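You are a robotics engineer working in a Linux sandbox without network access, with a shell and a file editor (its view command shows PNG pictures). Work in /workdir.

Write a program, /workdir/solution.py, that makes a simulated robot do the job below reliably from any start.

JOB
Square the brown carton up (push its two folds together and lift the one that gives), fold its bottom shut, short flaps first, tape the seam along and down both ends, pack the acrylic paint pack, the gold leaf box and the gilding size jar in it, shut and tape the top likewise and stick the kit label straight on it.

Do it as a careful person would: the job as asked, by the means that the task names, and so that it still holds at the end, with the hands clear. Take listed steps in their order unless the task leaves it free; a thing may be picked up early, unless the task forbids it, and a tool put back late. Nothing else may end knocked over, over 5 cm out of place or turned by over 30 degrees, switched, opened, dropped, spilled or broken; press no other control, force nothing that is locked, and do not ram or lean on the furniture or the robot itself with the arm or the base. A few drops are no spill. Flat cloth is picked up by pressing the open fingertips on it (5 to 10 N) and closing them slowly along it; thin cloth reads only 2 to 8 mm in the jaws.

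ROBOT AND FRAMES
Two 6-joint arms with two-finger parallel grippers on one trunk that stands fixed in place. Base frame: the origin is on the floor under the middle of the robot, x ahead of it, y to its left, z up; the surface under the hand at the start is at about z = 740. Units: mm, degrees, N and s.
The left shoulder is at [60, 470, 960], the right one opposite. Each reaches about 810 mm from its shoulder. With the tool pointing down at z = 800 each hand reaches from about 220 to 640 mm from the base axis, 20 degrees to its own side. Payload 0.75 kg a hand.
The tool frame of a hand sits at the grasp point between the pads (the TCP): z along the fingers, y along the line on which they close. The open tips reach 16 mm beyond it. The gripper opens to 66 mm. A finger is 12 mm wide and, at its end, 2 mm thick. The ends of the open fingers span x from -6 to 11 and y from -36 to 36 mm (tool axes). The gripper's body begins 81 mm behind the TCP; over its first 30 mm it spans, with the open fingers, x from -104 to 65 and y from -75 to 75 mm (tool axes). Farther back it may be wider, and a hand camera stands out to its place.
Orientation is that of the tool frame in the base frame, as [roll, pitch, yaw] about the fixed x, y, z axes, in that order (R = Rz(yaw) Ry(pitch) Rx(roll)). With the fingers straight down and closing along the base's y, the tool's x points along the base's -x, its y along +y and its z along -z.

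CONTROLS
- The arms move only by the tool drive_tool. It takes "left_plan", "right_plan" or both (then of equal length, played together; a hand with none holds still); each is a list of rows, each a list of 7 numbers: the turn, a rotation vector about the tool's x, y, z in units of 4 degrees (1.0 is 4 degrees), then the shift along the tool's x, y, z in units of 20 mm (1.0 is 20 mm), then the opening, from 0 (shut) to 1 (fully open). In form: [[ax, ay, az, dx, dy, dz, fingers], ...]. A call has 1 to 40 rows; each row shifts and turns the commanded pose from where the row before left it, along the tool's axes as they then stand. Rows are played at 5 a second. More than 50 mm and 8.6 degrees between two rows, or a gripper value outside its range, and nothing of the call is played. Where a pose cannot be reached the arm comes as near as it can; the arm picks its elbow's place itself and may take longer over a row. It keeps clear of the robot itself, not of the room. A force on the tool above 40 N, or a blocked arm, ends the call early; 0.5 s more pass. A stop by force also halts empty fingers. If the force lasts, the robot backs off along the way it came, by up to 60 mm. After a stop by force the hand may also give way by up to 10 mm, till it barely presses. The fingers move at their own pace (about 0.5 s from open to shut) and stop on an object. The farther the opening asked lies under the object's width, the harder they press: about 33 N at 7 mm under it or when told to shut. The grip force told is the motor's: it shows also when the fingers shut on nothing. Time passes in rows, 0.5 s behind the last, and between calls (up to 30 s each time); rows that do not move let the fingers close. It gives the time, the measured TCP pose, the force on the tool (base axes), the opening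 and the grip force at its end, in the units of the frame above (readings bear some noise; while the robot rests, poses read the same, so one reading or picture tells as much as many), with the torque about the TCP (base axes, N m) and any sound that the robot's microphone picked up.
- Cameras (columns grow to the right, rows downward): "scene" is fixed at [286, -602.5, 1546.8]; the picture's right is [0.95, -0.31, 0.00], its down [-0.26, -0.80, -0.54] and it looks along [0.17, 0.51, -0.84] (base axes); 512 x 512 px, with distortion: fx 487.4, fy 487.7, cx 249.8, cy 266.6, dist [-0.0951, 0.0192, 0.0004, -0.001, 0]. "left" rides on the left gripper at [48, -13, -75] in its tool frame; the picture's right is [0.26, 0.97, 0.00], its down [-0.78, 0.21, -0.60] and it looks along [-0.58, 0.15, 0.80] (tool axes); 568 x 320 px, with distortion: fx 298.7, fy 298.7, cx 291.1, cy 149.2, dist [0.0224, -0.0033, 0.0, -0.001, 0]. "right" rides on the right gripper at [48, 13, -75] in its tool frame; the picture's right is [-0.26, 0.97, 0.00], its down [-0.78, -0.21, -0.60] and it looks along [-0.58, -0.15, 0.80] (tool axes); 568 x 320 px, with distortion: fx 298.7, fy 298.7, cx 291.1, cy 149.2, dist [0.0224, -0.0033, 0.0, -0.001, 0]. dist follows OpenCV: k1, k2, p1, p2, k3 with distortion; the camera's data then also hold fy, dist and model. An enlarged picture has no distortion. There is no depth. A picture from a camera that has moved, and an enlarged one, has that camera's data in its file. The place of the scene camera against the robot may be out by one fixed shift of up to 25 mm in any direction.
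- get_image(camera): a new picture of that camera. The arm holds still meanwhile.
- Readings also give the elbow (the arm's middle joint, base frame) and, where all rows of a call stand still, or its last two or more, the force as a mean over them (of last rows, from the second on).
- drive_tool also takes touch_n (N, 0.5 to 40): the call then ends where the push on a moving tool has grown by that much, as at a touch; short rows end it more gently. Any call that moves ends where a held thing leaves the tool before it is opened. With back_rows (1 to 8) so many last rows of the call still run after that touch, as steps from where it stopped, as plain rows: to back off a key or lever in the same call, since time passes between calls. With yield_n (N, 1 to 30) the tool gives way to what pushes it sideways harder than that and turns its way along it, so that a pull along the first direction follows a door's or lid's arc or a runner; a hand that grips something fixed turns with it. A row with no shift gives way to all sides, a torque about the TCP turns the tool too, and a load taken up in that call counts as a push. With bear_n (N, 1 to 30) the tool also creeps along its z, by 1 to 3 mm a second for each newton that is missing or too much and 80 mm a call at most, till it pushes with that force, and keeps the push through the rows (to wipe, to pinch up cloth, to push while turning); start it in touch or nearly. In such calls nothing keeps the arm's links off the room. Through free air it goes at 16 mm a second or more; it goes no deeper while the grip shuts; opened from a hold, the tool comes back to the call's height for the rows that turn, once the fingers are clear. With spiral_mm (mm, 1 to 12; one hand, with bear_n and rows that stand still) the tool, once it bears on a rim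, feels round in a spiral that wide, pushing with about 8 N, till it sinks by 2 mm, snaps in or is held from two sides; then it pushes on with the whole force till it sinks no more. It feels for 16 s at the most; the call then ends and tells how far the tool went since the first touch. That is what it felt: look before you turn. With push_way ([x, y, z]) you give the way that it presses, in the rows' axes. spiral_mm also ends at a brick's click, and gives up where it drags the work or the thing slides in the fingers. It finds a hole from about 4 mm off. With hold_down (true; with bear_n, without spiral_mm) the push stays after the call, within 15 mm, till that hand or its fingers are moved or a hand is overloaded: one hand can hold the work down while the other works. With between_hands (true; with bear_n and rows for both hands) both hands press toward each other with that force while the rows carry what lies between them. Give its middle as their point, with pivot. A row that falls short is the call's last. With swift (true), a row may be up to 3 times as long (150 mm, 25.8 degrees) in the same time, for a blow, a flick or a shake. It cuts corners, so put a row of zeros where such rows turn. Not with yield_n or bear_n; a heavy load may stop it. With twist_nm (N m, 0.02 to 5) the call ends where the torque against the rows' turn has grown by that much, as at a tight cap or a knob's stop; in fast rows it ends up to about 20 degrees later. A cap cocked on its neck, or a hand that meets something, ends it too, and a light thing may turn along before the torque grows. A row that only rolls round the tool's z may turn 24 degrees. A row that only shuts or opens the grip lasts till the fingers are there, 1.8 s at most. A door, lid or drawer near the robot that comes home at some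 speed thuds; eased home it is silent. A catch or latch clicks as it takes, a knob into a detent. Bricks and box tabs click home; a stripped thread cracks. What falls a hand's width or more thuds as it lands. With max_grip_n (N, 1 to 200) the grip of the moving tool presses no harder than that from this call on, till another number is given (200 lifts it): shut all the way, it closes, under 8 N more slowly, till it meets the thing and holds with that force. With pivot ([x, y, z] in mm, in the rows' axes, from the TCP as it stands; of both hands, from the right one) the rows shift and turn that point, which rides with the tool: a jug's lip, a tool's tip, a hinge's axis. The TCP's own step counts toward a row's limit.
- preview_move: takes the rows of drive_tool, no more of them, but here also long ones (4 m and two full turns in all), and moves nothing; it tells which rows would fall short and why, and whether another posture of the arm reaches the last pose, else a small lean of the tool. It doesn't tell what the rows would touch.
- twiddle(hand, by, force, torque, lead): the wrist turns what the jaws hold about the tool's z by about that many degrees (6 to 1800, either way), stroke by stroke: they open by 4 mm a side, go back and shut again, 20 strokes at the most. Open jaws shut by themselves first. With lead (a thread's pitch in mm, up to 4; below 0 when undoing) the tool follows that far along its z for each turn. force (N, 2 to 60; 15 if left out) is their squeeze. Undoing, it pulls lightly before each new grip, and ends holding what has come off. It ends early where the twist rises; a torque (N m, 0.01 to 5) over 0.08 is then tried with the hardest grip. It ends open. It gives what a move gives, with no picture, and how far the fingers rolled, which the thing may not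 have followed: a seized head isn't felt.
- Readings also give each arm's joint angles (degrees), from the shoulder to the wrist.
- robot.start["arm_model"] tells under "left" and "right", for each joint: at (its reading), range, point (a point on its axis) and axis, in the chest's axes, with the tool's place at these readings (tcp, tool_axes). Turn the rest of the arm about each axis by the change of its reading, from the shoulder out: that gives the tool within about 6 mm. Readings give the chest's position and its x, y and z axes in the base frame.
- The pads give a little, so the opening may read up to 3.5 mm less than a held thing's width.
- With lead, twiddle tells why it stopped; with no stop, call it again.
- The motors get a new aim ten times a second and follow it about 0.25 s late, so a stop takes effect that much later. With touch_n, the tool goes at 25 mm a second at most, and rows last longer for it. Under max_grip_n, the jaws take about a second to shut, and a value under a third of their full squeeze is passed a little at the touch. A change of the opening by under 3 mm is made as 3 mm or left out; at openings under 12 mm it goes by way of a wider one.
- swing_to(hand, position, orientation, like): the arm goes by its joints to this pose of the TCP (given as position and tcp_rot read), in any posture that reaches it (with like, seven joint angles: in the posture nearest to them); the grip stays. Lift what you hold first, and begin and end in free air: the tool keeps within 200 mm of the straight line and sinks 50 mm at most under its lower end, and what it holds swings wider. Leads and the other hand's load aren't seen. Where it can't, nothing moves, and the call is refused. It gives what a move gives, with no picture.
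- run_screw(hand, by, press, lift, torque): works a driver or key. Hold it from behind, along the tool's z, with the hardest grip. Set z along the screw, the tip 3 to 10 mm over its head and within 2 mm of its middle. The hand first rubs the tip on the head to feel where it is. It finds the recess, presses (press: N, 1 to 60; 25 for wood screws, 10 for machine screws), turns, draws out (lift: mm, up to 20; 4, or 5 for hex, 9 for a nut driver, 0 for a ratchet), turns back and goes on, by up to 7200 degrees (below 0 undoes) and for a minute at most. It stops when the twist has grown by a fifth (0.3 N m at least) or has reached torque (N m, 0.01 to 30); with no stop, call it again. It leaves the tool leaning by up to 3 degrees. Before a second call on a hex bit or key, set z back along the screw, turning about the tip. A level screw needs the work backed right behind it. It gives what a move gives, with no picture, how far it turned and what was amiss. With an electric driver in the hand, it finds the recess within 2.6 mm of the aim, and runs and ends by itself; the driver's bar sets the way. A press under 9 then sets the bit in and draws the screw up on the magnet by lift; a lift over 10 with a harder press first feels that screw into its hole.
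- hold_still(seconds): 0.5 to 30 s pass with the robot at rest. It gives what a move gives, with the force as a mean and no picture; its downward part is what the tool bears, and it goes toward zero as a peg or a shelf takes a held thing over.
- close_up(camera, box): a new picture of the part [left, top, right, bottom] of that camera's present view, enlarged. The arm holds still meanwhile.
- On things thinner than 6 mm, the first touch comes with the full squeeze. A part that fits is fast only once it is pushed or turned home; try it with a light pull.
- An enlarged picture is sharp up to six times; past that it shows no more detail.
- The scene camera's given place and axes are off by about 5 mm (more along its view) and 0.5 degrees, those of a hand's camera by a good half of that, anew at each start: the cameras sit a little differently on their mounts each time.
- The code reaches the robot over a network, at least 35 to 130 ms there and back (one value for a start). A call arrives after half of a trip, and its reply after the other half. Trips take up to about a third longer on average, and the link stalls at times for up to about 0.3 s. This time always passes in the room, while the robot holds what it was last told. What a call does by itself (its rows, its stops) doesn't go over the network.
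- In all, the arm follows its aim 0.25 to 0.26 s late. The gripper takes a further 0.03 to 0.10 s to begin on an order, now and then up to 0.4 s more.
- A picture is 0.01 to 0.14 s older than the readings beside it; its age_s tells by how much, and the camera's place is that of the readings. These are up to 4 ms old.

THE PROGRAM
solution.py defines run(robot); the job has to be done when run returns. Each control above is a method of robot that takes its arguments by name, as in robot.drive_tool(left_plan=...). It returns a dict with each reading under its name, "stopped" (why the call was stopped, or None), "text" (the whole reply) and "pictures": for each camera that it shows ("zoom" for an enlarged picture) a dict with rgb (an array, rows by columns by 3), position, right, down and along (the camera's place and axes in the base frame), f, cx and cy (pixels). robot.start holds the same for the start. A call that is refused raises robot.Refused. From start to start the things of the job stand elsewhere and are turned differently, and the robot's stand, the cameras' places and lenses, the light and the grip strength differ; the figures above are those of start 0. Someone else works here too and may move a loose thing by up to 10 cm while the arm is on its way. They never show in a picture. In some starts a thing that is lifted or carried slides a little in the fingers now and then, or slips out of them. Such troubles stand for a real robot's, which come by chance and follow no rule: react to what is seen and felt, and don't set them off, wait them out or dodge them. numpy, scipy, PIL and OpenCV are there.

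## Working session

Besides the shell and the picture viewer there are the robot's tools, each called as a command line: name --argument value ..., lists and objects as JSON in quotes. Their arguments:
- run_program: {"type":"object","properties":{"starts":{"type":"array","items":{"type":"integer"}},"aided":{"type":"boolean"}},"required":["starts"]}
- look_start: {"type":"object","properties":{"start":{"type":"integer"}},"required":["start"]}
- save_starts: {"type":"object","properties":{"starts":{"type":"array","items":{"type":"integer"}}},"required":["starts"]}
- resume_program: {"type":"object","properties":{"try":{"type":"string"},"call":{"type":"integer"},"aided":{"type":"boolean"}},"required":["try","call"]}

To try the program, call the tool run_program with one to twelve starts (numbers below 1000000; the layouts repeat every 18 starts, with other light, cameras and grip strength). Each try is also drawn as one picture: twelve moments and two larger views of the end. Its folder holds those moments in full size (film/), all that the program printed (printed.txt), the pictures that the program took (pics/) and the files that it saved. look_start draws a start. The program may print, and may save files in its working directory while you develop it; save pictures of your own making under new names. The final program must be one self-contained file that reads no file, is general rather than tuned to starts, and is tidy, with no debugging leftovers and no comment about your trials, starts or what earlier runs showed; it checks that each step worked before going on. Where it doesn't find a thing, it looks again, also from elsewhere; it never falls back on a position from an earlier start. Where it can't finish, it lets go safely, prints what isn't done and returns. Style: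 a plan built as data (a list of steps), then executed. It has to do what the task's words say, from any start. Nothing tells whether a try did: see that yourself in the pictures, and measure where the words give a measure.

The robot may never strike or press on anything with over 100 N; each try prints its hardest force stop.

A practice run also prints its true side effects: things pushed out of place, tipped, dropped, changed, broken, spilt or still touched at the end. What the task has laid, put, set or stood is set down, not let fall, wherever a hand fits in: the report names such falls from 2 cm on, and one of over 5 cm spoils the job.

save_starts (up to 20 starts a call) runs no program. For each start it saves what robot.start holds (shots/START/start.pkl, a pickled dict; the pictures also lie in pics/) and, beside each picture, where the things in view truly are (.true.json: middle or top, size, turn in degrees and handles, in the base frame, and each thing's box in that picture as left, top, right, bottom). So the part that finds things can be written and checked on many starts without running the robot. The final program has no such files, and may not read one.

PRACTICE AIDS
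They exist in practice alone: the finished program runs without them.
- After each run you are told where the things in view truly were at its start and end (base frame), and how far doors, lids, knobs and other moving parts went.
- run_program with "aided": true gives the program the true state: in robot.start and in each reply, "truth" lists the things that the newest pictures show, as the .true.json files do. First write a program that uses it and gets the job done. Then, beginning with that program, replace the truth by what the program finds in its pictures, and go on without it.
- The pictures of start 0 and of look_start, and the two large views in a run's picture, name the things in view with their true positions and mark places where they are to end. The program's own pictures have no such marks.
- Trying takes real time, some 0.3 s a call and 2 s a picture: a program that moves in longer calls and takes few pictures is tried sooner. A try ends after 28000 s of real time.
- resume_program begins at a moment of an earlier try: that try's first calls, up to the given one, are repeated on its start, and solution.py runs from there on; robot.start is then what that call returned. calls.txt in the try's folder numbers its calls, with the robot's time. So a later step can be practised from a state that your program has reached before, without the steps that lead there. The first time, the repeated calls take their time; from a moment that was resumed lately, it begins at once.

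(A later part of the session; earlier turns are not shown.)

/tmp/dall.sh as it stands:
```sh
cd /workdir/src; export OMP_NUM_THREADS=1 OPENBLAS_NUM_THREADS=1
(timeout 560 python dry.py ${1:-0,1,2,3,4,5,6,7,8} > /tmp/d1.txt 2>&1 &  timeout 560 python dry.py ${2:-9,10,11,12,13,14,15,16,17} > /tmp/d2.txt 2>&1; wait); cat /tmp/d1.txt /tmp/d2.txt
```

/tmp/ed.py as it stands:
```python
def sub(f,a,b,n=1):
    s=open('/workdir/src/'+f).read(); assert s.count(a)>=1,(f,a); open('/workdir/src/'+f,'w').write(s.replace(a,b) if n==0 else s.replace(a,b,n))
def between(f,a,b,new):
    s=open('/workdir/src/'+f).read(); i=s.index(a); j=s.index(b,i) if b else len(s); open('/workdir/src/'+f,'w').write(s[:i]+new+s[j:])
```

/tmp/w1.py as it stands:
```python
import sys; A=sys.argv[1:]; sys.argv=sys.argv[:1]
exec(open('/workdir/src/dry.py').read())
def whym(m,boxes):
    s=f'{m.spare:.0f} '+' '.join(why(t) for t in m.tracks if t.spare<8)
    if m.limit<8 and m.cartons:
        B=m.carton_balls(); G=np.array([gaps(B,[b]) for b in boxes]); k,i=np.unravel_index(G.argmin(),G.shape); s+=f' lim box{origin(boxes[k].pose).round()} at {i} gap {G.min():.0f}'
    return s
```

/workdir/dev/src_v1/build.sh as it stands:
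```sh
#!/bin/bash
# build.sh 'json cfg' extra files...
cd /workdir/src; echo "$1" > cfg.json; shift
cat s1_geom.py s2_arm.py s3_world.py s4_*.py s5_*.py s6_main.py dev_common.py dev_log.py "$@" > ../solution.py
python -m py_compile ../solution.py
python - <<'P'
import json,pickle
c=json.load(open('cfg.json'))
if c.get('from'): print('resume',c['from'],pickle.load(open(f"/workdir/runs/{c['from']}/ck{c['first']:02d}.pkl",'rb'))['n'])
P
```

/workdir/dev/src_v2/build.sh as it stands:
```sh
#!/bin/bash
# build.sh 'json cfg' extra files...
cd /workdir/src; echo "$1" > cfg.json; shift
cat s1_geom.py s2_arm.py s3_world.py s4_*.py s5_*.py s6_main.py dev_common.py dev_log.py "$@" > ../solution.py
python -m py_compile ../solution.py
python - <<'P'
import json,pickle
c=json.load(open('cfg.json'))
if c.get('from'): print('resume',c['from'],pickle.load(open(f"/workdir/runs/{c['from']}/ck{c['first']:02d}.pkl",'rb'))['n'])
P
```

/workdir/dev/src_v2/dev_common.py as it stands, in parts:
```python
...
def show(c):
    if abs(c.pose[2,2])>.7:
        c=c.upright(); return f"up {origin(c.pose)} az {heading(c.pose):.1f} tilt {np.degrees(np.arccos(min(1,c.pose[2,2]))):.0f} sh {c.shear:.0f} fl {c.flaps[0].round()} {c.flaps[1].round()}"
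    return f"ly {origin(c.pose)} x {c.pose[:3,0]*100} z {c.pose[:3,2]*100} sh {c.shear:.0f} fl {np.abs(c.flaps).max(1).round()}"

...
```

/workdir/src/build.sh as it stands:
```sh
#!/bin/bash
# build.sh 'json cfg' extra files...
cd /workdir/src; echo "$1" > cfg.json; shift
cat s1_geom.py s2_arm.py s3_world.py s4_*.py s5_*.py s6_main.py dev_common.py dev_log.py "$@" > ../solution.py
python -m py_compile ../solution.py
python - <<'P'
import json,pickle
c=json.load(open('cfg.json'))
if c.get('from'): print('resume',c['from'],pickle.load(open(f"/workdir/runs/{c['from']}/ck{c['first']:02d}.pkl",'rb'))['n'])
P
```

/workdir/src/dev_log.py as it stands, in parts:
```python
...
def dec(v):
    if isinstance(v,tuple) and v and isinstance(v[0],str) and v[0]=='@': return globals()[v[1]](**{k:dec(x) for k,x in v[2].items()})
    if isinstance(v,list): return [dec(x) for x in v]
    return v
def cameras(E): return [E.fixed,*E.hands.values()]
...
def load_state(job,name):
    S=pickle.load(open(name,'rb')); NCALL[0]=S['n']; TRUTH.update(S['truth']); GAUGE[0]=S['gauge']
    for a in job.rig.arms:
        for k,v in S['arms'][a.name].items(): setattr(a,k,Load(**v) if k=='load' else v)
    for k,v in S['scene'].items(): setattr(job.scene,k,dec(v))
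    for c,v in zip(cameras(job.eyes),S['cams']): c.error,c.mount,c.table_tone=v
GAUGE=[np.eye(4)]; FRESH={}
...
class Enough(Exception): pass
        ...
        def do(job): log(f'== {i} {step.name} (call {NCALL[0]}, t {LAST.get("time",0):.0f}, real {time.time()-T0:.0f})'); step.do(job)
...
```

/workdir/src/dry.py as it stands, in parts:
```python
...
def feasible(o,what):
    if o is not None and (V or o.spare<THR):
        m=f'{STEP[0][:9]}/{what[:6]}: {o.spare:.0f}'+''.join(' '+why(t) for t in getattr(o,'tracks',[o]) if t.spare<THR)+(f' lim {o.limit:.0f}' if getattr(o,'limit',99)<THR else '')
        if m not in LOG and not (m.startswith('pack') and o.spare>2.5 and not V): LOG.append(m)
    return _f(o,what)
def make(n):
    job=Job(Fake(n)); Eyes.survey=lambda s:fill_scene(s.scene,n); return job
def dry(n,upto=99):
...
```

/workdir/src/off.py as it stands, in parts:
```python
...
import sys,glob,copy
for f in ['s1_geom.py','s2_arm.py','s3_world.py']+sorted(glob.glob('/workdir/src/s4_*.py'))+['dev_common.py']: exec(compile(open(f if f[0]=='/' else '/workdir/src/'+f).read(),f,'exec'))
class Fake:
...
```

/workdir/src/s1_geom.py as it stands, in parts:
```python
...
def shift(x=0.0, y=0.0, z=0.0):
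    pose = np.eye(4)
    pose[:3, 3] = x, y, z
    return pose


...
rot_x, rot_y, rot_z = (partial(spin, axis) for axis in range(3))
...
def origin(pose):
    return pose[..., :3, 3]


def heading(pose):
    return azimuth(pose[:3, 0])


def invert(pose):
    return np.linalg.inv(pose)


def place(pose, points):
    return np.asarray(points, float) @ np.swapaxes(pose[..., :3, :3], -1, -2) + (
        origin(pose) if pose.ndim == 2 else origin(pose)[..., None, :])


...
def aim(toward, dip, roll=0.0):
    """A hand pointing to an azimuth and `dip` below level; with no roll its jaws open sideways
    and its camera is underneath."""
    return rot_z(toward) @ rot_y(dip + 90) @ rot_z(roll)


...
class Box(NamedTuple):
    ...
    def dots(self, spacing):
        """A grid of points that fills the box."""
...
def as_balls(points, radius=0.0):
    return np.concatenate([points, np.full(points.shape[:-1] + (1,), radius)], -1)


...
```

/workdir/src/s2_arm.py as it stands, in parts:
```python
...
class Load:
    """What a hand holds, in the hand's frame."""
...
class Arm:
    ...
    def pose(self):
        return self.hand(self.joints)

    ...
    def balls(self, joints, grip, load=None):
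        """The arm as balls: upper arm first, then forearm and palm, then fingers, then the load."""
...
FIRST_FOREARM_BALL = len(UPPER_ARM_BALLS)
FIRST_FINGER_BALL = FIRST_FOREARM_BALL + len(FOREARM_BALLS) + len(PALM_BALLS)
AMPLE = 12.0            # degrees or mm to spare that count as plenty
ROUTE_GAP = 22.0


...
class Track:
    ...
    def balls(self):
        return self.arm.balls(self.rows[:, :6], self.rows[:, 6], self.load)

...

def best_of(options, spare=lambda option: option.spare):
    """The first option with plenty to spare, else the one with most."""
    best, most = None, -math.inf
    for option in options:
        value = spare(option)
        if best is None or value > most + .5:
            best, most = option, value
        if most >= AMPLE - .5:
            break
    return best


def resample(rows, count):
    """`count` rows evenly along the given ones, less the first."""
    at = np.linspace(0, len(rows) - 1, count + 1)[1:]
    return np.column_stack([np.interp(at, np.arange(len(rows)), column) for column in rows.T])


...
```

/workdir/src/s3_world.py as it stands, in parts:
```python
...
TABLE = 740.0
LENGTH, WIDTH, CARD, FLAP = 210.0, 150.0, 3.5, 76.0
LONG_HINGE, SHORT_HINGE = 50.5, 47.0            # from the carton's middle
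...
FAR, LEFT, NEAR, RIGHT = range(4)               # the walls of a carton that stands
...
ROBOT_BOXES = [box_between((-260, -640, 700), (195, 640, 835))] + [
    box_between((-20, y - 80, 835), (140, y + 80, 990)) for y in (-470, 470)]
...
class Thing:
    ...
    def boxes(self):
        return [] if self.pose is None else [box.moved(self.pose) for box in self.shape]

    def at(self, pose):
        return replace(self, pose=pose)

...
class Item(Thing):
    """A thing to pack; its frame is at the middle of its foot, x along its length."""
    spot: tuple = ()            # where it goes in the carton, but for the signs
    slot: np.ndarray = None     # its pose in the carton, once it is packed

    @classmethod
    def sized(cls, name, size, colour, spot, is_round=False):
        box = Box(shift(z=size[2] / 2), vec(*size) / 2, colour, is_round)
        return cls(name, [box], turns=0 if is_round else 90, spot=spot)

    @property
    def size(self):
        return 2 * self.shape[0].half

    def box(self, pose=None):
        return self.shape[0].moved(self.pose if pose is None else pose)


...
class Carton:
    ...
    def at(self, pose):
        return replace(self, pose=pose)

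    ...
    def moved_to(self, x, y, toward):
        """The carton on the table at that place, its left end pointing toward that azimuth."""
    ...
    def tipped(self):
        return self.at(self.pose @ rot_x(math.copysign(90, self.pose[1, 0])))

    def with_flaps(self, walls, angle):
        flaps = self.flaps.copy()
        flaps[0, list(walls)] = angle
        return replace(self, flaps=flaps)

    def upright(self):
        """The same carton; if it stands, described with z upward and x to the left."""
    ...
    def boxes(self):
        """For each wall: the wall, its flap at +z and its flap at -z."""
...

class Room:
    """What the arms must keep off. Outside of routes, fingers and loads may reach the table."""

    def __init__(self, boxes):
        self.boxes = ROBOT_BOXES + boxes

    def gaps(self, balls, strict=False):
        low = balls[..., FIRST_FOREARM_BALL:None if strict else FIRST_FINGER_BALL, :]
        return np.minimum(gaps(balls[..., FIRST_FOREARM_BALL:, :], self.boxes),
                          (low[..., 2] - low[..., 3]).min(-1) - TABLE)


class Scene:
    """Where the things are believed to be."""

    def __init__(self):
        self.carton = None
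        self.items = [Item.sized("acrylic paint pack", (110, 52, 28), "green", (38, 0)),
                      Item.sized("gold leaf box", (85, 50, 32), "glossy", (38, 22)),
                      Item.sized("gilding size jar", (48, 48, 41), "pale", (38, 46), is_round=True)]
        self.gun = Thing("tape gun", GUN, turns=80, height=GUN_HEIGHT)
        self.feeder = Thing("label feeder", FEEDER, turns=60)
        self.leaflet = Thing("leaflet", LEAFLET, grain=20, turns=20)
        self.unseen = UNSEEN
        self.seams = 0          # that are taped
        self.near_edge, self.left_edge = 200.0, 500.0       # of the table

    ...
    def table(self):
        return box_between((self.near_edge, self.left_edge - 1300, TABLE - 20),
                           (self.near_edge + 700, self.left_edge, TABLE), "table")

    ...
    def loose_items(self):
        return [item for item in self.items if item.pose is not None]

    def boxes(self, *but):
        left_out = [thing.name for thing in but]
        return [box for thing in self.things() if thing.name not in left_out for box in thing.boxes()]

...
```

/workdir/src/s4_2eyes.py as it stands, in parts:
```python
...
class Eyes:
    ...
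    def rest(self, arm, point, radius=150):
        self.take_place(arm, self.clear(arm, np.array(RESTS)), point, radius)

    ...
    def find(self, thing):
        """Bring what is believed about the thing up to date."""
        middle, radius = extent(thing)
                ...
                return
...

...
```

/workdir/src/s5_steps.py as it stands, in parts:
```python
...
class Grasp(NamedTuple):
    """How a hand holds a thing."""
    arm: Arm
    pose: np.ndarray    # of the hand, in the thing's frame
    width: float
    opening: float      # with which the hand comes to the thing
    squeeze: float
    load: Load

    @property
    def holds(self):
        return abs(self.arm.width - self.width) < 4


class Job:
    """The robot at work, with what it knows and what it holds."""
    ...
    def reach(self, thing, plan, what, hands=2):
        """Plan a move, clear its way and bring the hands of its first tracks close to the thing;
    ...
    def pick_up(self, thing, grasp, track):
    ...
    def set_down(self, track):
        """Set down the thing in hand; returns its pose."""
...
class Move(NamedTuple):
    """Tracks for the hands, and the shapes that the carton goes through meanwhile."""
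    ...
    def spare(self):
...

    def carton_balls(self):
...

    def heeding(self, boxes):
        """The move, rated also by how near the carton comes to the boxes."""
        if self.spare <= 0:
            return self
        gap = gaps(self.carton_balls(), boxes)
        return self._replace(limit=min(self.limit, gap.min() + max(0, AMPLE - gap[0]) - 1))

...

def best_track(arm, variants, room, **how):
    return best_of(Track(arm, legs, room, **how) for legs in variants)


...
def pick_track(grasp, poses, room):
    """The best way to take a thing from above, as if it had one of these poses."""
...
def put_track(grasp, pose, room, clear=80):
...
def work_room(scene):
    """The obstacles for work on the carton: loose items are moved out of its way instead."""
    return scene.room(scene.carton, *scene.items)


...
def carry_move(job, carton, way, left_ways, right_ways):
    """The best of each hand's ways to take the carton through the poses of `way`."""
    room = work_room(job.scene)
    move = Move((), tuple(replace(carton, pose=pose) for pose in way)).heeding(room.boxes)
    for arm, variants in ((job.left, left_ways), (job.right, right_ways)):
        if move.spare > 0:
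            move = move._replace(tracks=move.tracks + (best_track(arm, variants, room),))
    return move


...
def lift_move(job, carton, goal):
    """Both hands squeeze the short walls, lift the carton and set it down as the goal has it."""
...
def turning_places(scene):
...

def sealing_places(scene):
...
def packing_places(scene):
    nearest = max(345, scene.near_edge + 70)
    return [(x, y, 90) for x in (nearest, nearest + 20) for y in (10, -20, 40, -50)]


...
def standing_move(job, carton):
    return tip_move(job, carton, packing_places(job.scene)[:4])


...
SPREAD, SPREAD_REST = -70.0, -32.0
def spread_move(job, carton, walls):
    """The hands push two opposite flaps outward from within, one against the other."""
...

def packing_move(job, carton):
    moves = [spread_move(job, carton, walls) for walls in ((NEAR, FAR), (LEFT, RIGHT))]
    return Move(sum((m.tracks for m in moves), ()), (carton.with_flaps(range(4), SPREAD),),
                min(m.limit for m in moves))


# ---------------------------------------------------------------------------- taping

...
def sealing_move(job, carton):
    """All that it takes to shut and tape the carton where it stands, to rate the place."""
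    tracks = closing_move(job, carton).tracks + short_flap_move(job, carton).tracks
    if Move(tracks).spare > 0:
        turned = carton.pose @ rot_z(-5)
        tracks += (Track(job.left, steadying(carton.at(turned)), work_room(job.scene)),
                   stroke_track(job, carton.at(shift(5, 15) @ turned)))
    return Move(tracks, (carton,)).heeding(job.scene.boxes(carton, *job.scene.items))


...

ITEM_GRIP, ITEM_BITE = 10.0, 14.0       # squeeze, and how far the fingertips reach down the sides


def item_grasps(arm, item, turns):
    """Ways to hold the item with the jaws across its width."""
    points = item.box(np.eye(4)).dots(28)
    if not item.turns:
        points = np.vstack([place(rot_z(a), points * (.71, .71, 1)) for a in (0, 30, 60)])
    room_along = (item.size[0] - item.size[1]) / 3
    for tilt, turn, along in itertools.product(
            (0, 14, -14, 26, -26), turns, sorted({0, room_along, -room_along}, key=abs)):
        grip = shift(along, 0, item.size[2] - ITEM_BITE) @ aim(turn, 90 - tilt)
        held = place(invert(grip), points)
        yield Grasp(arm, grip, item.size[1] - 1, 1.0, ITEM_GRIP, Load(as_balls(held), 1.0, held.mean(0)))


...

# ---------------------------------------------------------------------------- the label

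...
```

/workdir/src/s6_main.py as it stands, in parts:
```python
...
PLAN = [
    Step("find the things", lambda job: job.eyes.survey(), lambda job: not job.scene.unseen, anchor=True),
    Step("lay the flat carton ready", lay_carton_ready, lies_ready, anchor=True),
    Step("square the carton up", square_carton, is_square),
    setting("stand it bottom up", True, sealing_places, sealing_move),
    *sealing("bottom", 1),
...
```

```bash
cd /workdir/src; export OMP_NUM_THREADS=1 OPENBLAS_NUM_THREADS=1; cat >> /tmp/w1.py <<'P'
import copy
def upto(n,k):
    """dry job after k steps, cached"""
    f=f'/tmp/dry_{n}_{k}.pkl'
    job=dry(n,k); return job
def top_view(job,tracks,name,cartons=()):
    s=job.scene; im=np.full((760,1200,3),255,np.uint8); px=lambda p:np.c_[(560-p[:,1])*.9,(850-p[:,0])*.9].astype(np.int32)
    for b,c in [(s.table,(255,220,200))]+[(b,(150,150,150)) for b in ROBOT_BOXES]+[(b,c) for t,c in zip([s.carton,s.gun,s.feeder,s.leaflet,*s.items],[(60,120,180),(0,0,255),(0,0,0),(200,0,200),(0,160,0),(0,200,255),(120,120,120)]) for b in t.boxes()]:
        cv2.fillConvexPoly(im,cv2.convexHull(px(b.dots(20))),c)
    for t in tracks:
        if t.rows is None: continue
        B=t.balls()[::4].reshape(-1,4); B=B[B[:,2]-B[:,3]<800]
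        for p,r in zip(px(B),B[:,3]): cv2.circle(im,tuple(p.tolist()),int(r*.9),(255,0,0),1)
    cv2.imwrite(f'/workdir/v/{name}.png',im)
P
cat > /tmp/w2.py <<'P'
exec(open('/tmp/w1.py').read())
if A[0]=='a':
    job=dry(2,6); bx=work_room(job.scene).boxes; c=job.scene.carton; print(show(c))
    for p in turning_places(job.scene):
        g=c.tipped().moved_to(*p); print(p,whym(lift_move(job,c,g),bx),'|',whym(standing_move(job,g.upright()),bx))
else:
    job=dry(3,6)
    def set_aside(job,items,moves):
        print([i.name for i in items],[show(m.cartons[-1]) for m in moves],[(i.name,i.pose[:2,3]) for i in job.scene.items]); top_view(job,[t for m in moves for t in m.tracks],'a'); raise SystemExit
    PLAN[6].do(job)
P
python /tmp/w2.py a & python /tmp/w2.py b; wait
```

```text
3 ok 31s sim 226s arms 30 (fold the long bottom flaps/foldl) [(335, -80, -90)] []
2 ok 34s sim 213s arms 30 (fold the long bottom flaps/foldl) [(355, -120, -78)] ['lay the f/square: 4 lim 4']
up [ 385.  -160.   866.5] az 129.0 tilt 0 sh 90 fl [90. 90. 90. 90.] [0. 0. 0. 0.]
(355, -100, 90) -1 l:box[470 132 815]ball24@move | -0  lim box[470. 132. 815.] at 10 gap 1
(355, -60, 90) 0 l:box[470 132 815]ball24@move | -0  lim box[470. 132. 815.] at 10 gap 1
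(355, -140, 90) -1 l:box[470 132 815]ball24@move | -0  lim box[470. 132. 815.] at 10 gap 1
(355, -20, 90) 10  | -0  lim box[470. 132. 815.] at 10 gap 1
(355, -180, 90) 0 l:box[495 126 777]ball24@leave | -0  lim box[470. 132. 815.] at 10 gap 1
(380, -100, 90) -10 l:box[470 132 815]ball40@leave | -0  lim box[470. 132. 815.] at 10 gap 1
(380, -60, 90) -9 l:box[470 132 815]ball40@move | -0  lim box[470. 132. 815.] at 10 gap 1
(380, -140, 90) -5 l:box[470 132 815]ball13@leave | -0  lim box[470. 132. 815.] at 10 gap 1
(380, -20, 90) -5  lim box[495. 126. 777.] at 10 gap -4 | 11 
(380, -180, 90) -0 l:box[495 126 777]ball24@leave | -0  lim box[470. 132. 815.] at 10 gap 1
(355, -100, 102) 10  | -0  lim box[470. 132. 815.] at 10 gap 1
(355, -60, 102) 10  | -0  lim box[470. 132. 815.] at 10 gap 1
(355, -140, 102) 10  | -0  lim box[470. 132. 815.] at 10 gap 1
(355, -20, 102) 10  | -0  lim box[470. 132. 815.] at 10 gap 1
(355, -180, 102) 5 r:box[ 495 -405  769]ball7@leave | -0  lim box[470. 132. 815.] at 10 gap 1
(380, -100, 102) 2 l:box[470 132 815]ball24@move | -0  lim box[470. 132. 815.] at 10 gap 1
(380, -60, 102) 7 r:box[ 495 -405  769]ball6@leave | -0  lim box[470. 132. 815.] at 10 gap 1
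(380, -140, 102) -1 l:box[470 132 815]ball24@move | -0  lim box[470. 132. 815.] at 10 gap 1
(380, -20, 102) 10  | -0  lim box[470. 132. 815.] at 10 gap 1
(380, -180, 102) -5 l:box[470 132 815]ball24@leave r:q5=128@near | -0  lim box[470. 132. 815.] at 10 gap 1
```

```bash
cd /workdir/src; export OMP_NUM_THREADS=1 OPENBLAS_NUM_THREADS=1; cat > /tmp/w2.py <<'P'
exec(open('/tmp/w1.py').read())
if A[0]=='a':
    job=dry(2,6); bx=work_room(job.scene).boxes; c=job.scene.carton
    for tp in ((355,-100,102),(355,-20,90)):
      g=c.tipped().moved_to(*tp).upright()
      for p in [(x,y,a) for x in (325,345) for y in (-20,-50,-80) for a in (90,102)]:
        h=g.tipped().moved_to(*p); print(tp,p,whym(lift_move(job,g,h),bx),'|',whym(packing_move(job,h.upright()),bx))
else:
    job=dry(3,7)
    def set_aside(job,items,moves):
        print([i.name for i in items],[show(m.cartons[-1]) for m in moves],[(i.name,i.pose[:2,3]) for i in job.scene.items]); top_view(job,[t for m in moves for t in m.tracks],'a'); raise SystemExit
    PLAN[7].do(job)
P
python /tmp/w2.py a & python /tmp/w2.py b; wait
```

```text
3 ok 31s sim 322s arms -15 (tape the bottom/finishr) [(335, -80, -90)] []
['acrylic paint pack'] ['ly [355.  -60.  818.5] x [  0. 100.  -0.] z [100.  -0.   0.] sh 90 fl [90.  0.]', 'up [345.   10.  792.2] az 90.0 tilt 0 sh 90 fl [0. 0. 0. 0.] [90. 90. 90. 90.]'] [('acrylic paint pack', array([390., 236.])), ('gold leaf box', array([495., 305.])), ('gilding size jar', array([270., 330.]))]
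2 ok 33s sim 213s arms 30 (fold the long bottom flaps/foldl) [(355, -120, -78)] ['lay the f/square: 4 lim 4']
(355, -100, 102) (325, -20, 90) 5 l:box[470 132 815]ball7@move | 12 
(355, -100, 102) (325, -20, 102) 8 l:table@leave | 12 
(355, -100, 102) (325, -50, 90) 0 l:box[470 132 815]ball7@move | 12 
(355, -100, 102) (325, -50, 102) 8 l:table@move | 12 
(355, -100, 102) (325, -80, 90) -2 l:box[470 132 815]ball7@move | 12 
(355, -100, 102) (325, -80, 102) 8 l:table@leave | 12 
(355, -100, 102) (345, -20, 90) -0  lim box[495. 126. 777.] at 10 gap 1 | 11 
(355, -100, 102) (345, -20, 102) 8 l:table@leave | 11 
(355, -100, 102) (345, -50, 90) -6 l:box[470 132 815]ball49@move | 12 
(355, -100, 102) (345, -50, 102) 8 l:table@leave | 12 
(355, -100, 102) (345, -80, 90) -5 l:box[470 132 815]ball52@leave | 12 
(355, -100, 102) (345, -80, 102) 8 l:table@move | 12 
(355, -20, 90) (325, -20, 90) 5 l:box[470 132 815]ball7@move | 12 
(355, -20, 90) (325, -20, 102) 12  | 12 
(355, -20, 90) (325, -50, 90) 0 l:box[470 132 815]ball7@move | 12 
(355, -20, 90) (325, -50, 102) 12  | 12 
(355, -20, 90) (325, -80, 90) -2 l:box[470 132 815]ball7@move | 12 
(355, -20, 90) (325, -80, 102) 12  | 12 
(355, -20, 90) (345, -20, 90) -0  lim box[495. 126. 777.] at 10 gap 1 | 11 
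(355, -20, 90) (345, -20, 102) 11  | 11 
(355, -20, 90) (345, -50, 90) -6 l:box[470 132 815]ball49@move | 12 
(355, -20, 90) (345, -50, 102) 12  | 12 
(355, -20, 90) (345, -80, 90) -5 l:box[470 132 815]ball52@leave | 12 
(355, -20, 90) (345, -80, 102) 12  | 12 
```

View /workdir/v/a.png

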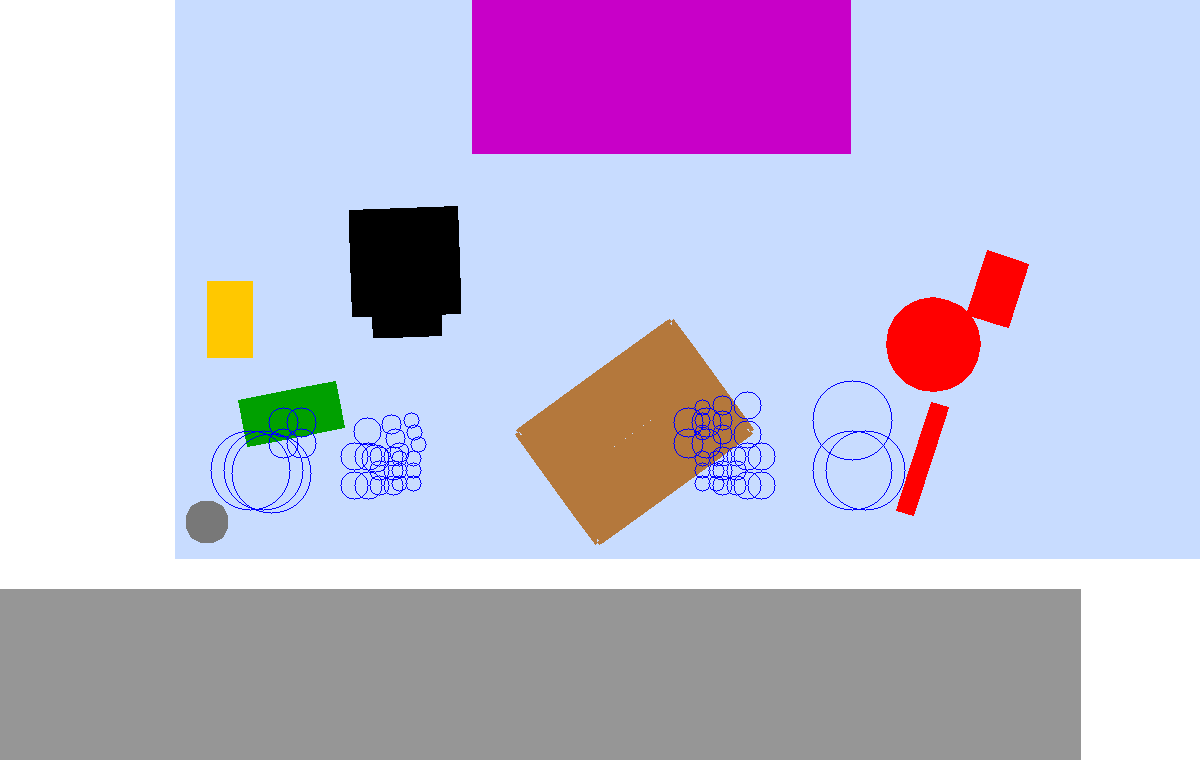

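```bash
cd /workdir/src; export OMP_NUM_THREADS=1 OPENBLAS_NUM_THREADS=1; python - <<'P'
exec(open('/tmp/ed.py').read())
between('s3_world.py','class Room:','class Scene:','''class Room:
    """What the arms must keep off. Outside of routes, fingers and loads may reach the table.

    Loose boxes can be moved out of the way, so coming near them only leaves less to spare.
    """

    def __init__(self, boxes, loose=()):
        self.boxes, self.loose = ROBOT_BOXES + boxes, loose

    def loose_gaps(self, balls):
        return np.maximum(gaps(balls, self.loose), IN_THE_WAY) - 5

    def gaps(self, balls, strict=False):
        low = balls[..., FIRST_FOREARM_BALL:None if strict else FIRST_FINGER_BALL, :]
        balls = balls[..., FIRST_FOREARM_BALL:, :]
        return np.min([gaps(balls, self.boxes), self.loose_gaps(balls),
                       (low[..., 2] - low[..., 3]).min(-1) - TABLE], 0)


''')
sub('s2_arm.py','ROUTE_GAP = 22.0\n','ROUTE_GAP, IN_THE_WAY = 22.0, 13.0\n')
between('s2_arm.py','def best_of(','def resample','''def best_of(options, spare=lambda option: option.spare, patience=20):
    """The first option with plenty to spare, else the one with most. Once a fair one is found, only
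    so many more are tried."""
    best, most = None, -math.inf
    for option in options:
        value = spare(option)
        if best is None or value > most + .5:
            best, most = option, value
        patience -= most > 4.5
        if most >= AMPLE - .5 or patience < 0:
            break
    return best


''')
between('s5_steps.py','    def heeding(self, boxes):','def best_track','''    def heeding(self, room):
        """The move, rated also by how near the carton comes to the things in the room."""
        if self.spare <= 0:
            return self
        balls = self.carton_balls()
        gap = gaps(balls, room.boxes)
        return self._replace(limit=min(self.limit, gap.min() + max(0, AMPLE - gap[0]) - 1,
                                       room.loose_gaps(balls[1:] if len(balls) > 1 else balls).min() - 3))

    def touches(self, item):
        balls = [track.balls() for track in self.tracks] + [self.carton_balls()] * bool(self.cartons)
        return min(gaps(each, [item.box()]).min() for each in balls) < IN_THE_WAY


''')
sub('s5_steps.py','''    """The obstacles for work on the carton: loose items are moved out of its way instead."""
    return scene.room(scene.carton, *scene.items)''','''    """The obstacles for work on the carton."""
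    return Room(scene.boxes(scene.carton, *scene.items), [item.box() for item in scene.loose_items()])''')
sub('s5_steps.py','.heeding(room.boxes)','.heeding(room)',0)
sub('s5_steps.py','.heeding(job.scene.boxes(carton, *job.scene.items))','.heeding(work_room(job.scene))')
sub('s5_steps.py','''    nearest = max(345, scene.near_edge + 70)
    return [(x, y, 90) for x in (nearest, nearest + 20) for y in (10, -20, 40, -50)]''','''    nearest = max(335, scene.near_edge + 65)
    return [(x, y, toward) for x in (nearest, nearest + 20) for y in (-20, 10, -50, 40) for toward in (90, 102)]''')
sub('s5_steps.py','packing_places(job.scene)[:4]','packing_places(job.scene)[:6]')
between('s5_steps.py','def item_grasps','# ---------------------------------------------------------------------------- the label','''def item_grasps(arm, item, turns=(0,), tilts=(0, 14, -14, 26, -26)):
    """Ways to hold the item with the jaws across its width."""
    points = item.box(np.eye(4)).dots(28)
    room_along = (item.size[0] - item.size[1]) / 3
    for tilt, turn, along in itertools.product(tilts, turns, sorted({0, room_along, -room_along}, key=abs)):
        grip = shift(along, 0, item.size[2] - ITEM_BITE) @ aim(turn, 90 - tilt)
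        held = place(invert(grip), points)
        yield Grasp(arm, grip, item.size[1] - 1, 1.0, ITEM_GRIP, Load(as_balls(held), 1.0, held.mean(0)))


def item_pick(scene, item, grasp):
    """The best way to the item. A round one may be taken from any side; any one may be taken a
    little askew, as it rocks into line with the jaws."""
    turns, held = (0, 180) if item.turns else range(0, 360, 30), shift(*origin(grasp.pose))
    poses = (item.pose @ rot_z(turn) @ held @ rot_x(lean) @ invert(held) for lean in (0, 8, -8) for turn in turns)
    return pick_track(grasp, poses, scene.room(item))


def move_item(job, item, plan, what):
    """Pick the item up and set it down, as the two tracks of the plan have it; returns its pose."""
    move = job.reach(item, plan, what, hands=1)
    job.pick_up(item, move.grasp, move.tracks[0])
    return job.set_down(move.tracks[1])


def free_poses(scene, item, moves):
    """Poses on the left of the table in which the item is easy to take and out of the moves' way."""
    obstacles = scene.room(item).boxes
    for y, x, turn in itertools.product(np.arange(scene.left_edge - 38, 100, -25),
                                        np.arange(scene.near_edge + 40, 580, 25), (0, 180, 90, 270)):
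        pose = shift(x, y, TABLE) @ rot_z(turn)
        foot = as_balls(item.box(pose).dots(20))
        if (foot[:, 0].min() > scene.near_edge + 12 and foot[:, 1].max() < scene.left_edge - 10
                and gaps(foot, obstacles) > 30 and not any(move.touches(item.at(pose)) for move in moves)):
            yield pose


def aside_move(job, item, moves):
    def option(grasp):
        move = Move((item_pick(job.scene, item, grasp),), grasp=grasp)
        if move.spare <= 0:
            return move
        put = best_of(put_track(grasp, pose, job.scene.room(item)) for pose in free_poses(job.scene, item, moves))
        return move._replace(tracks=move.tracks + (put,)) if put else move._replace(limit=0)

    return best_of(map(option, item_grasps(job.left, item, tilts=(0, 14, -14, 26, -26, 40, -40))), patience=3)


def set_aside(job, items, moves):
    """Move one of the items to a free spot."""
    item = best_of(items, lambda each: aside_move(job, each, moves).spare)
    pose = move_item(job, item, lambda: aside_move(job, item, moves), f"set the {item.name} aside")
    item.pose = shift(*pose[:2, 3], TABLE) @ rot_z(heading(pose))
    job.eyes.find(item)


def slot_puts(job, carton, item, slots):
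    """Grasps, and tracks that set the item down in one of the slots, leaning away from the end wall."""
    packed = job.scene.packed_boxes(carton)
    above_floor = [panel for i, panel in enumerate(carton.boxes()) if i % 3 < 2]
    room = Room(job.scene.boxes(carton, item) + above_floor + packed)
    slots = [slot for slot in slots if gaps(as_balls(item.box(carton.pose @ slot).dots(20)), packed) > 0]
    for lean, grasp, slot in itertools.product((9, 14), item_grasps(job.left, item, (0, 180)), slots):
        edge = math.copysign(item.size[1] / 2, slot[0, 3])
        leaning = slot @ shift(y=edge) @ rot_x(-math.copysign(lean, edge)) @ shift(y=-edge)
        yield grasp, put_track(grasp, carton.pose @ leaning, room, clear=140)


def packing_move(job, carton):
    """All that it takes to spread the flaps and reach every slot, to rate the place."""
    moves = [spread_move(job, carton, walls) for walls in ((NEAR, FAR), (LEFT, RIGHT))]
    move = Move(sum((m.tracks for m in moves), ()), (carton.with_flaps(range(4), SPREAD),),
                min(m.limit for m in moves))
    spread = carton.with_flaps(range(4), SPREAD_REST)
    for item in job.scene.loose_items():
        if move.spare > 0:
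            put = best_of((track for _, track in slot_puts(job, spread, item, item.slots[-1:])), patience=0)
            move = move._replace(limit=min(move.limit, AMPLE if put.spare > 2 else put.spare))
    return move


def pack_item(job, index):
    scene = job.scene
    item, carton = scene.items[index], scene.carton

    def option(grasp, put):
        return Move((item_pick(scene, item, grasp), put) if put.spare > 0 else (put,), grasp=grasp)

    def plan():
        return best_of(itertools.starmap(option, slot_puts(job, carton, item, item.slots)))

    job.eyes.rest(job.right, origin(carton.pose))
    if plan().spare <= 0:
        set_aside(job, [item], [])
    spot = origin(invert(carton.pose) @ move_item(job, item, plan, f"pack the {item.name}"))
    item.slot = min(item.slots, key=lambda slot: np.linalg.norm(origin(slot) - spot))


''')
between('s5_steps.py','def packing_move(job, carton):\n    moves','# ---------------------------------------------------------------------------- taping','')
sub('s3_world.py',"    spot: tuple = ()            # where it goes in the carton, but for the signs\n","    across: float = 0.0         # how far from the carton's seam it goes, toward the near wall\n")
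sub('s3_world.py',"def sized(cls, name, size, colour, spot, is_round=False):","def sized(cls, name, size, colour, across, is_round=False):")
sub('s3_world.py',"turns=0 if is_round else 90, spot=spot)","turns=0 if is_round else 90, across=across)")
sub('s3_world.py','''    def box(self, pose=None):''','''    @property
    def slots(self):
        """Its poses in the left and the right half of the carton."""
        return [shift(along, self.across, CARD / 2 - SHORT_HINGE) @ rot_z(90) for along in (38, -38)]

    def box(self, pose=None):''')
sub('s3_world.py','"green", (38, 0))','"green", 0)');sub('s3_world.py','"glossy", (38, 22))','"glossy", 22)');sub('s3_world.py','"pale", (38, 46),','"pale", -46,')
sub('s3_world.py','''    def boxes(self, *but):''','''    def packed_boxes(self, carton):
        return [item.box(carton.pose @ item.slot) for item in self.items if item.slot is not None]

    def boxes(self, *but):''')
sub('dry.py',"def make(n):","_sa=set_aside\ndef set_aside(job,items,moves): LOG.append('ASIDE@'+STEP[0][:9]); _sa(job,items,moves)\ndef make(n):")
P
/tmp/dall.sh 2,3,6,8 9,12,14
```

```text
2 FAIL pack the gilding size jar no room or reach to pack the gilding size jar ['lay the f/square: 4 lim 4', 'ASIDE@lay the f', 'lay it on/turn t: 5 l:table@move lim 5', 'ASIDE@lay it on', 'ASIDE@lay it on', 'ASIDE@pack the ', 'pack the /pack t: -1 l:q3=21@leave']
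3 FAIL pack the gilding size jar no room or reach to pack the gilding size jar ['lay the f/square: 5 lim 5', 'ASIDE@lay the f', 'ASIDE@lay the f', 'stand it /turn t: 2 l:table@move lim 2', 'ASIDE@stand it ', 'pack the /pack t: 2 l:q3=24@leave', 'ASIDE@pack the ', 'pack the /pack t: -2 l:box[313 -58 763]ball70@down']
6 FAIL pack the gilding size jar no room or reach to pack the gilding size jar ['stand it /turn t: 2 lim 2', 'pack the /pack t: 0 l:box[340  18 761]ball46@open', 'ASIDE@pack the ', 'pack the /pack t: -2 l:box[318 -58 763]ball70@down']
8 FAIL pack the gilding size jar no room or reach to set the gilding size jar aside ['lay the f/square: 5 lim 5', 'ASIDE@lay the f', 'ASIDE@pack the ', 'pack the /set th: -0 l:q2=67@in']
9 FAIL pack the gilding size jar no room or reach to pack the gilding size jar ['lay the f/square: 5 l:table@take lim 5', 'ASIDE@lay the f', 'ASIDE@lay the f', 'lay the f/square: 5 l:q2=62@take', 'stand it /turn t: 2 l:table@move lim 2', 'ASIDE@stand it ', 'pack the /pack t: 0 l:box[345  18 761]ball46@open', 'ASIDE@pack the ', 'pack the /pack t: -2 l:box[323 -58 763]ball70@down']
12 FAIL pack the gilding size jar no room or reach to pack the gilding size jar ['lay the f/square: 5 lim 5', 'ASIDE@lay the f', 'ASIDE@lay the f', 'stand it /turn t: 2 lim 2', 'pack the /pack t: 1 l:box[581  40 777]ball54@in l:box[268 -20 792]ball21@open', 'pack the /pack t: 0 l:box[345  18 761]ball46@open', 'ASIDE@pack the ', 'pack the /pack t: -2 l:box[323 -58 763]ball70@down']
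14 FAIL pack the gilding size jar no room or reach to pack the gilding size jar ['lay the f/square: 5 l:table@move lim 5', 'ASIDE@lay the f', 'ASIDE@lay the f', 'lay the f/set th: 4 l:q2=63@in', 'stand it /turn t: 2 l:table@move lim 2', 'ASIDE@stand it ', 'ASIDE@stand it ', 'pack the /pack t: 0 l:box[337  18 761]ball45@open', 'ASIDE@pack the ', 'pack the /pack t: -2 l:box[315 -58 763]ball70@near']
```

```bash
cd /workdir/src; export OMP_NUM_THREADS=1 OPENBLAS_NUM_THREADS=1; python - <<'P'
exec(open('/tmp/ed.py').read())
sub('s3_world.py','"glossy", 22)','"glossy", 28)');sub('s3_world.py','"pale", -46,','"pale", -45,')
sub('s3_world.py','for along in (38, -38)]','for along in (41, -41)]')
sub('s5_steps.py','Load(as_balls(held), 1.0, held.mean(0))','Load(as_balls(held, -SNUG), 1.0, held.mean(0))')
sub('s5_steps.py',"how far the fingertips reach down the sides\n","how far the fingertips reach down the sides\nSNUG = 6.0      # how much nearer to other things than a hand an item may come\n")
P
cat > /tmp/w2.py <<'P'
exec(open('/tmp/w1.py').read())
job=dry(6,3); bx=work_room(job.scene).boxes; c=job.scene.carton
for p in sealing_places(job.scene)[:8]:
    g=c.tipped().moved_to(*p); print(p,whym(lift_move(job,c,g),bx),'|',whym(sealing_move(job,g.upright()),bx))
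P
python /tmp/w2.py
```

```text
6 ok 4s sim 67s arms 99 () [(390, -120, -90)] []
(370, -145, 126) 12  | 12 
(370, -130, 126) 12  | 8 r:q2=59@finish
(370, -160, 126) 12  | 12 
(385, -145, 126) 12  | 12 
(385, -130, 126) 12  | 8 r:q2=59@finish
(385, -160, 126) 11  | 11 
(370, -145, 123) 12  | 7 r:q2=60@finish
(370, -130, 123) 12  | -inf r:reach
```

```bash
cd /workdir/src; export OMP_NUM_THREADS=1 OPENBLAS_NUM_THREADS=1; python - <<'P'
exec(open('/tmp/ed.py').read())
sub('dev_log.py',"{k:dec(x) for k,x in v[2].items()})","{k:dec(x) for k,x in v[2].items() if k!='spot'})")
sub('dev_log.py',"    for c,v in zip(cameras(job.eyes),S['cams'])","    for a,b in zip(job.scene.items,Scene().items): a.across=b.across\n    for c,v in zip(cameras(job.eyes),S['cams'])")
sub('dry.py',"STEP[0][:9]}/","STEP[0][:11]}/")
P
ls ../runs/073_start36 ../runs/068_start36 | head -60; cat ../runs/073_start36/log.txt | cut -c1-200 | tail -30; (/tmp/dall.sh > /tmp/dall.txt 2>&1 &)
```

```text
../runs/068_start36:
calls.txt
ck06.pkl
ck07.pkl
ck99.pkl
film
film.png
log.txt
look_0197_confirm.jpg
look_0205_confirm.jpg
look_0225_find.jpg
look_0232_confirm.jpg
look_0237_confirm.jpg
look_0284_find.jpg
p0000.pkl
p0198.pkl
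p0199.pkl
p0200.pkl
p0206.pkl
p0207.pkl
p0208.pkl
p0226.pkl
p0227.pkl
p0228.pkl
p0230.pkl
p0231.pkl
p0233.pkl
p0234.pkl
p0238.pkl
p0239.pkl
p0285.pkl
p0286.pkl
p0288.pkl
p0290.pkl
p0291.pkl
pics
printed.txt
snap_0243_lift.jpg
snap_0252_seat.jpg
snap_0254_round.jpg
snap_0261_start.jpg
snap_0269_finish.jpg
snap_0271_cut.jpg
snap_0282_down.jpg
solution.py
start.pkl

../runs/073_start36:
calls.txt
ck07.pkl
ck99.pkl
ends.jpg
film
film.png
log.txt
look_0232_confirm.jpg
look_0237_confirm.jpg
look_0286_find.jpg
p0000.pkl
p0233.pkl
== 6 tape the bottom (call 231, t 0, real 0)
     232 confirm True [101/137 d1.0 n1 p2] tape gun [ 459.3 -556. ] 35
     237 confirm True [83/114 d1.3 n1 p2] tape gun [ 459.5 -556.4] 35
      heard: rip, rip, rip, rip, rip
      heard: rip
   257 start    r [ 407 -130 1101] e[ 2.6 -2.5  0.5] r0.7 F[-3 -7  0] w22.1
   265 press    l [396 -40 925] e[-0.1  0.  -0.8] r0.3 F[ 2 -2 14] w0.0
      heard: rip, rip, rip
      heard: rip
   267 finish   r [ 301   55 1081] e[-1.4  0.8  0.9] r1.1 F[ -1 -15  -3] w22.0
   269 finish   r [ 274   99 1044] e[-2.5 -0.1 -6. ] r2.1 F[  0 -21  -7] w21.8
      heard: rip
   271 finish   r [ 276  104 1000] e[ 3.9 -3.1 -5.5] r2.3 F[-3  8 -3] w24.1
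   273 finish   r [277 104 964] e[ 4.7 -3.2 -8.9] r2.5 F[-2 19 -4] w24.2
   275 cut      r [ 314   35 1035] e[ 3.1 -3.4 -1.9] r2.1 F[ 1 16 -1] w24.2
      heard: snap
     286 find None [320/373 d0.7 n32 p3] up [ 376.1 -116.9  866.5] az 120.3 tilt 0 sh 88 fl [90. 90. 90. 90.] [ 1.  1. -0.  0.]
end 297 real 167
```

```bash
cd /workdir/src; ./build.sh '{"rec":1,"from":"068_start36","first":6,"upto":14,"setbacks":1,"snap":["down","spread"],"watch":["acrylic paint pack","gold leaf box","gilding size jar"]}'
```

```text
resume 068_start36 231
```

resume_program --try "068_start36" --call 231 --aided true

```text
start 36: the program ran to its end; ended at 1254 s after 309 calls; force stops 0; side effects: none; picture: runs/074_start36/film.png
truly, at the start (base frame, mm): brown carton middle [408.0, -153.0, 742.0], turned -72.0 degrees; acrylic paint pack middle [326.0, 235.0, 754.0], turned -7.0 degrees; brown carton inside top [366.0, -167.0, 818.0], turned -72.0 degrees; gold leaf box middle [314.0, 109.0, 756.0], turned 82.0 degrees; gilding size jar middle [406.0, 82.0, 760.0], turned -163.0 degrees; kit label middle [539.0, 113.0, 815.0], turned -102.0 degrees; brown carton left bottom flap middle [318.0, -151.0, 748.0], turned to 0.0 degrees (shut 90.0, open 0.0); brown carton front bottom flap middle [324.0, -181.0, 742.0], turned to 0.0 degrees (shut 90.0, open 0.0); brown carton left wall middle [399.0, -125.0, 748.0], turned to 2.0 degrees (shut 90.0, open 0.0); brown carton left top flap middle [480.0, -98.0, 748.0], turned to 0.0 degrees (shut 90.0, open 0.0); brown carton front top flap middle [493.0, -126.0, 742.0], turned to 0.0 degrees (shut 90.0, open 0.0); brown carton back bottom flap middle [370.0, -323.0, 751.0], turned to 0.0 degrees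 (shut 90.0, open 0.0); brown carton back wall middle [455.0, -296.0, 751.0], turned to 178.0 degrees (shut 90.0, open 0.0); brown carton back top flap middle [539.0, -268.0, 751.0], turned to 0.0 degrees (shut 90.0, open 0.0); label feeder middle [564.0, 108.0, 777.0], turned -102.0 degrees
truly, at the end (base frame, mm): brown carton middle [357.0, -99.0, 895.0], turned -89.0 degrees; acrylic paint pack middle [541.0, 407.0, 754.0], turned -1.0 degrees; gold leaf box middle [287.0, 386.0, 756.0], turned 180.0 degrees; gilding size jar middle [413.0, 411.0, 761.0], turned -163.0 degrees; kit label middle [539.0, 113.0, 815.0], turned -102.0 degrees; brown carton front top flap middle [268.0, -100.0, 895.0], turned to 0.4 degrees (shut 90.0, open 0.0); brown carton right wall middle [358.0, -206.0, 819.0], turned to 89.3 degrees (shut 90.0, open 0.0); brown carton right top flap middle [273.0, -208.0, 819.0], turned to 0.0 degrees (shut 90.0, open 0.0); brown carton front bottom flap middle [407.0, -98.0, 857.0], turned to 90.2 degrees (shut 90.0, open 0.0); brown carton left top flap middle [270.0, 6.0, 818.0], turned to -0.0 degrees (shut 90.0, open 0.0); brown carton left wall middle [355.0, 7.0, 818.0], turned to 89.3 degrees (shut 90.0, open 0.0); brown carton left bottom flap middle [402.0, -30.0, 819.0], turned to 90.0 degrees (shut 90.0, open 0.0); brown carton back bottom flap middle [407.0, -99.0, 780.0], turned to 90.3 degrees (shut 90.0, open 0.0); brown carton back wall middle [357.0, -100.0, 742.0], turned to 90.7 degrees (shut 90.0, open 0.0); brown carton back top flap middle [268.0, -102.0, 742.0], turned to 0.0 degrees (shut 90.0, open 0.0); red tape gun middle [467.0, -550.0, 769.0], turned 35.0 degrees
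truly, parts that move: brown carton left bottom flap turns from 90 (shut) to 0 (open) degrees: 0 at the start, 0 to 90 on the way, 90 at the end; brown carton front bottom flap turns from 90 (shut) to 0 (open) degrees: 0 at the start, 0 to 90.3 on the way, 90.2 at the end; brown carton left wall turns from 90 (shut) to 0 (open) degrees: 2 at the start, 2 to 89.3 on the way, 89.3 at the end; brown carton left top flap turns from 90 (shut) to 0 (open) degrees: 0 at the start, 0 to 0 on the way, -0 at the end; brown carton front top flap turns from 90 (shut) to 0 (open) degrees: 0 at the start, -3.5 to 0.4 on the way, 0.4 at the end; brown carton back bottom flap turns from 90 (shut) to 0 (open) degrees: 0 at the start, 0 to 90.3 on the way, 90.3 at the end; brown carton back wall turns from 90 (shut) to 0 (open) degrees: 178 at the start, 90.7 to 178 on the way, 90.7 at the end; brown carton back top flap turns from 90 (shut) to 0 (open) degrees: 0 at the start, 0 to 3.7 on the way, 0 at the end
Setback at 'stand it top up': the carton does not stay in one place
Setback at 'stand it top up': the carton does not stay in one place
```

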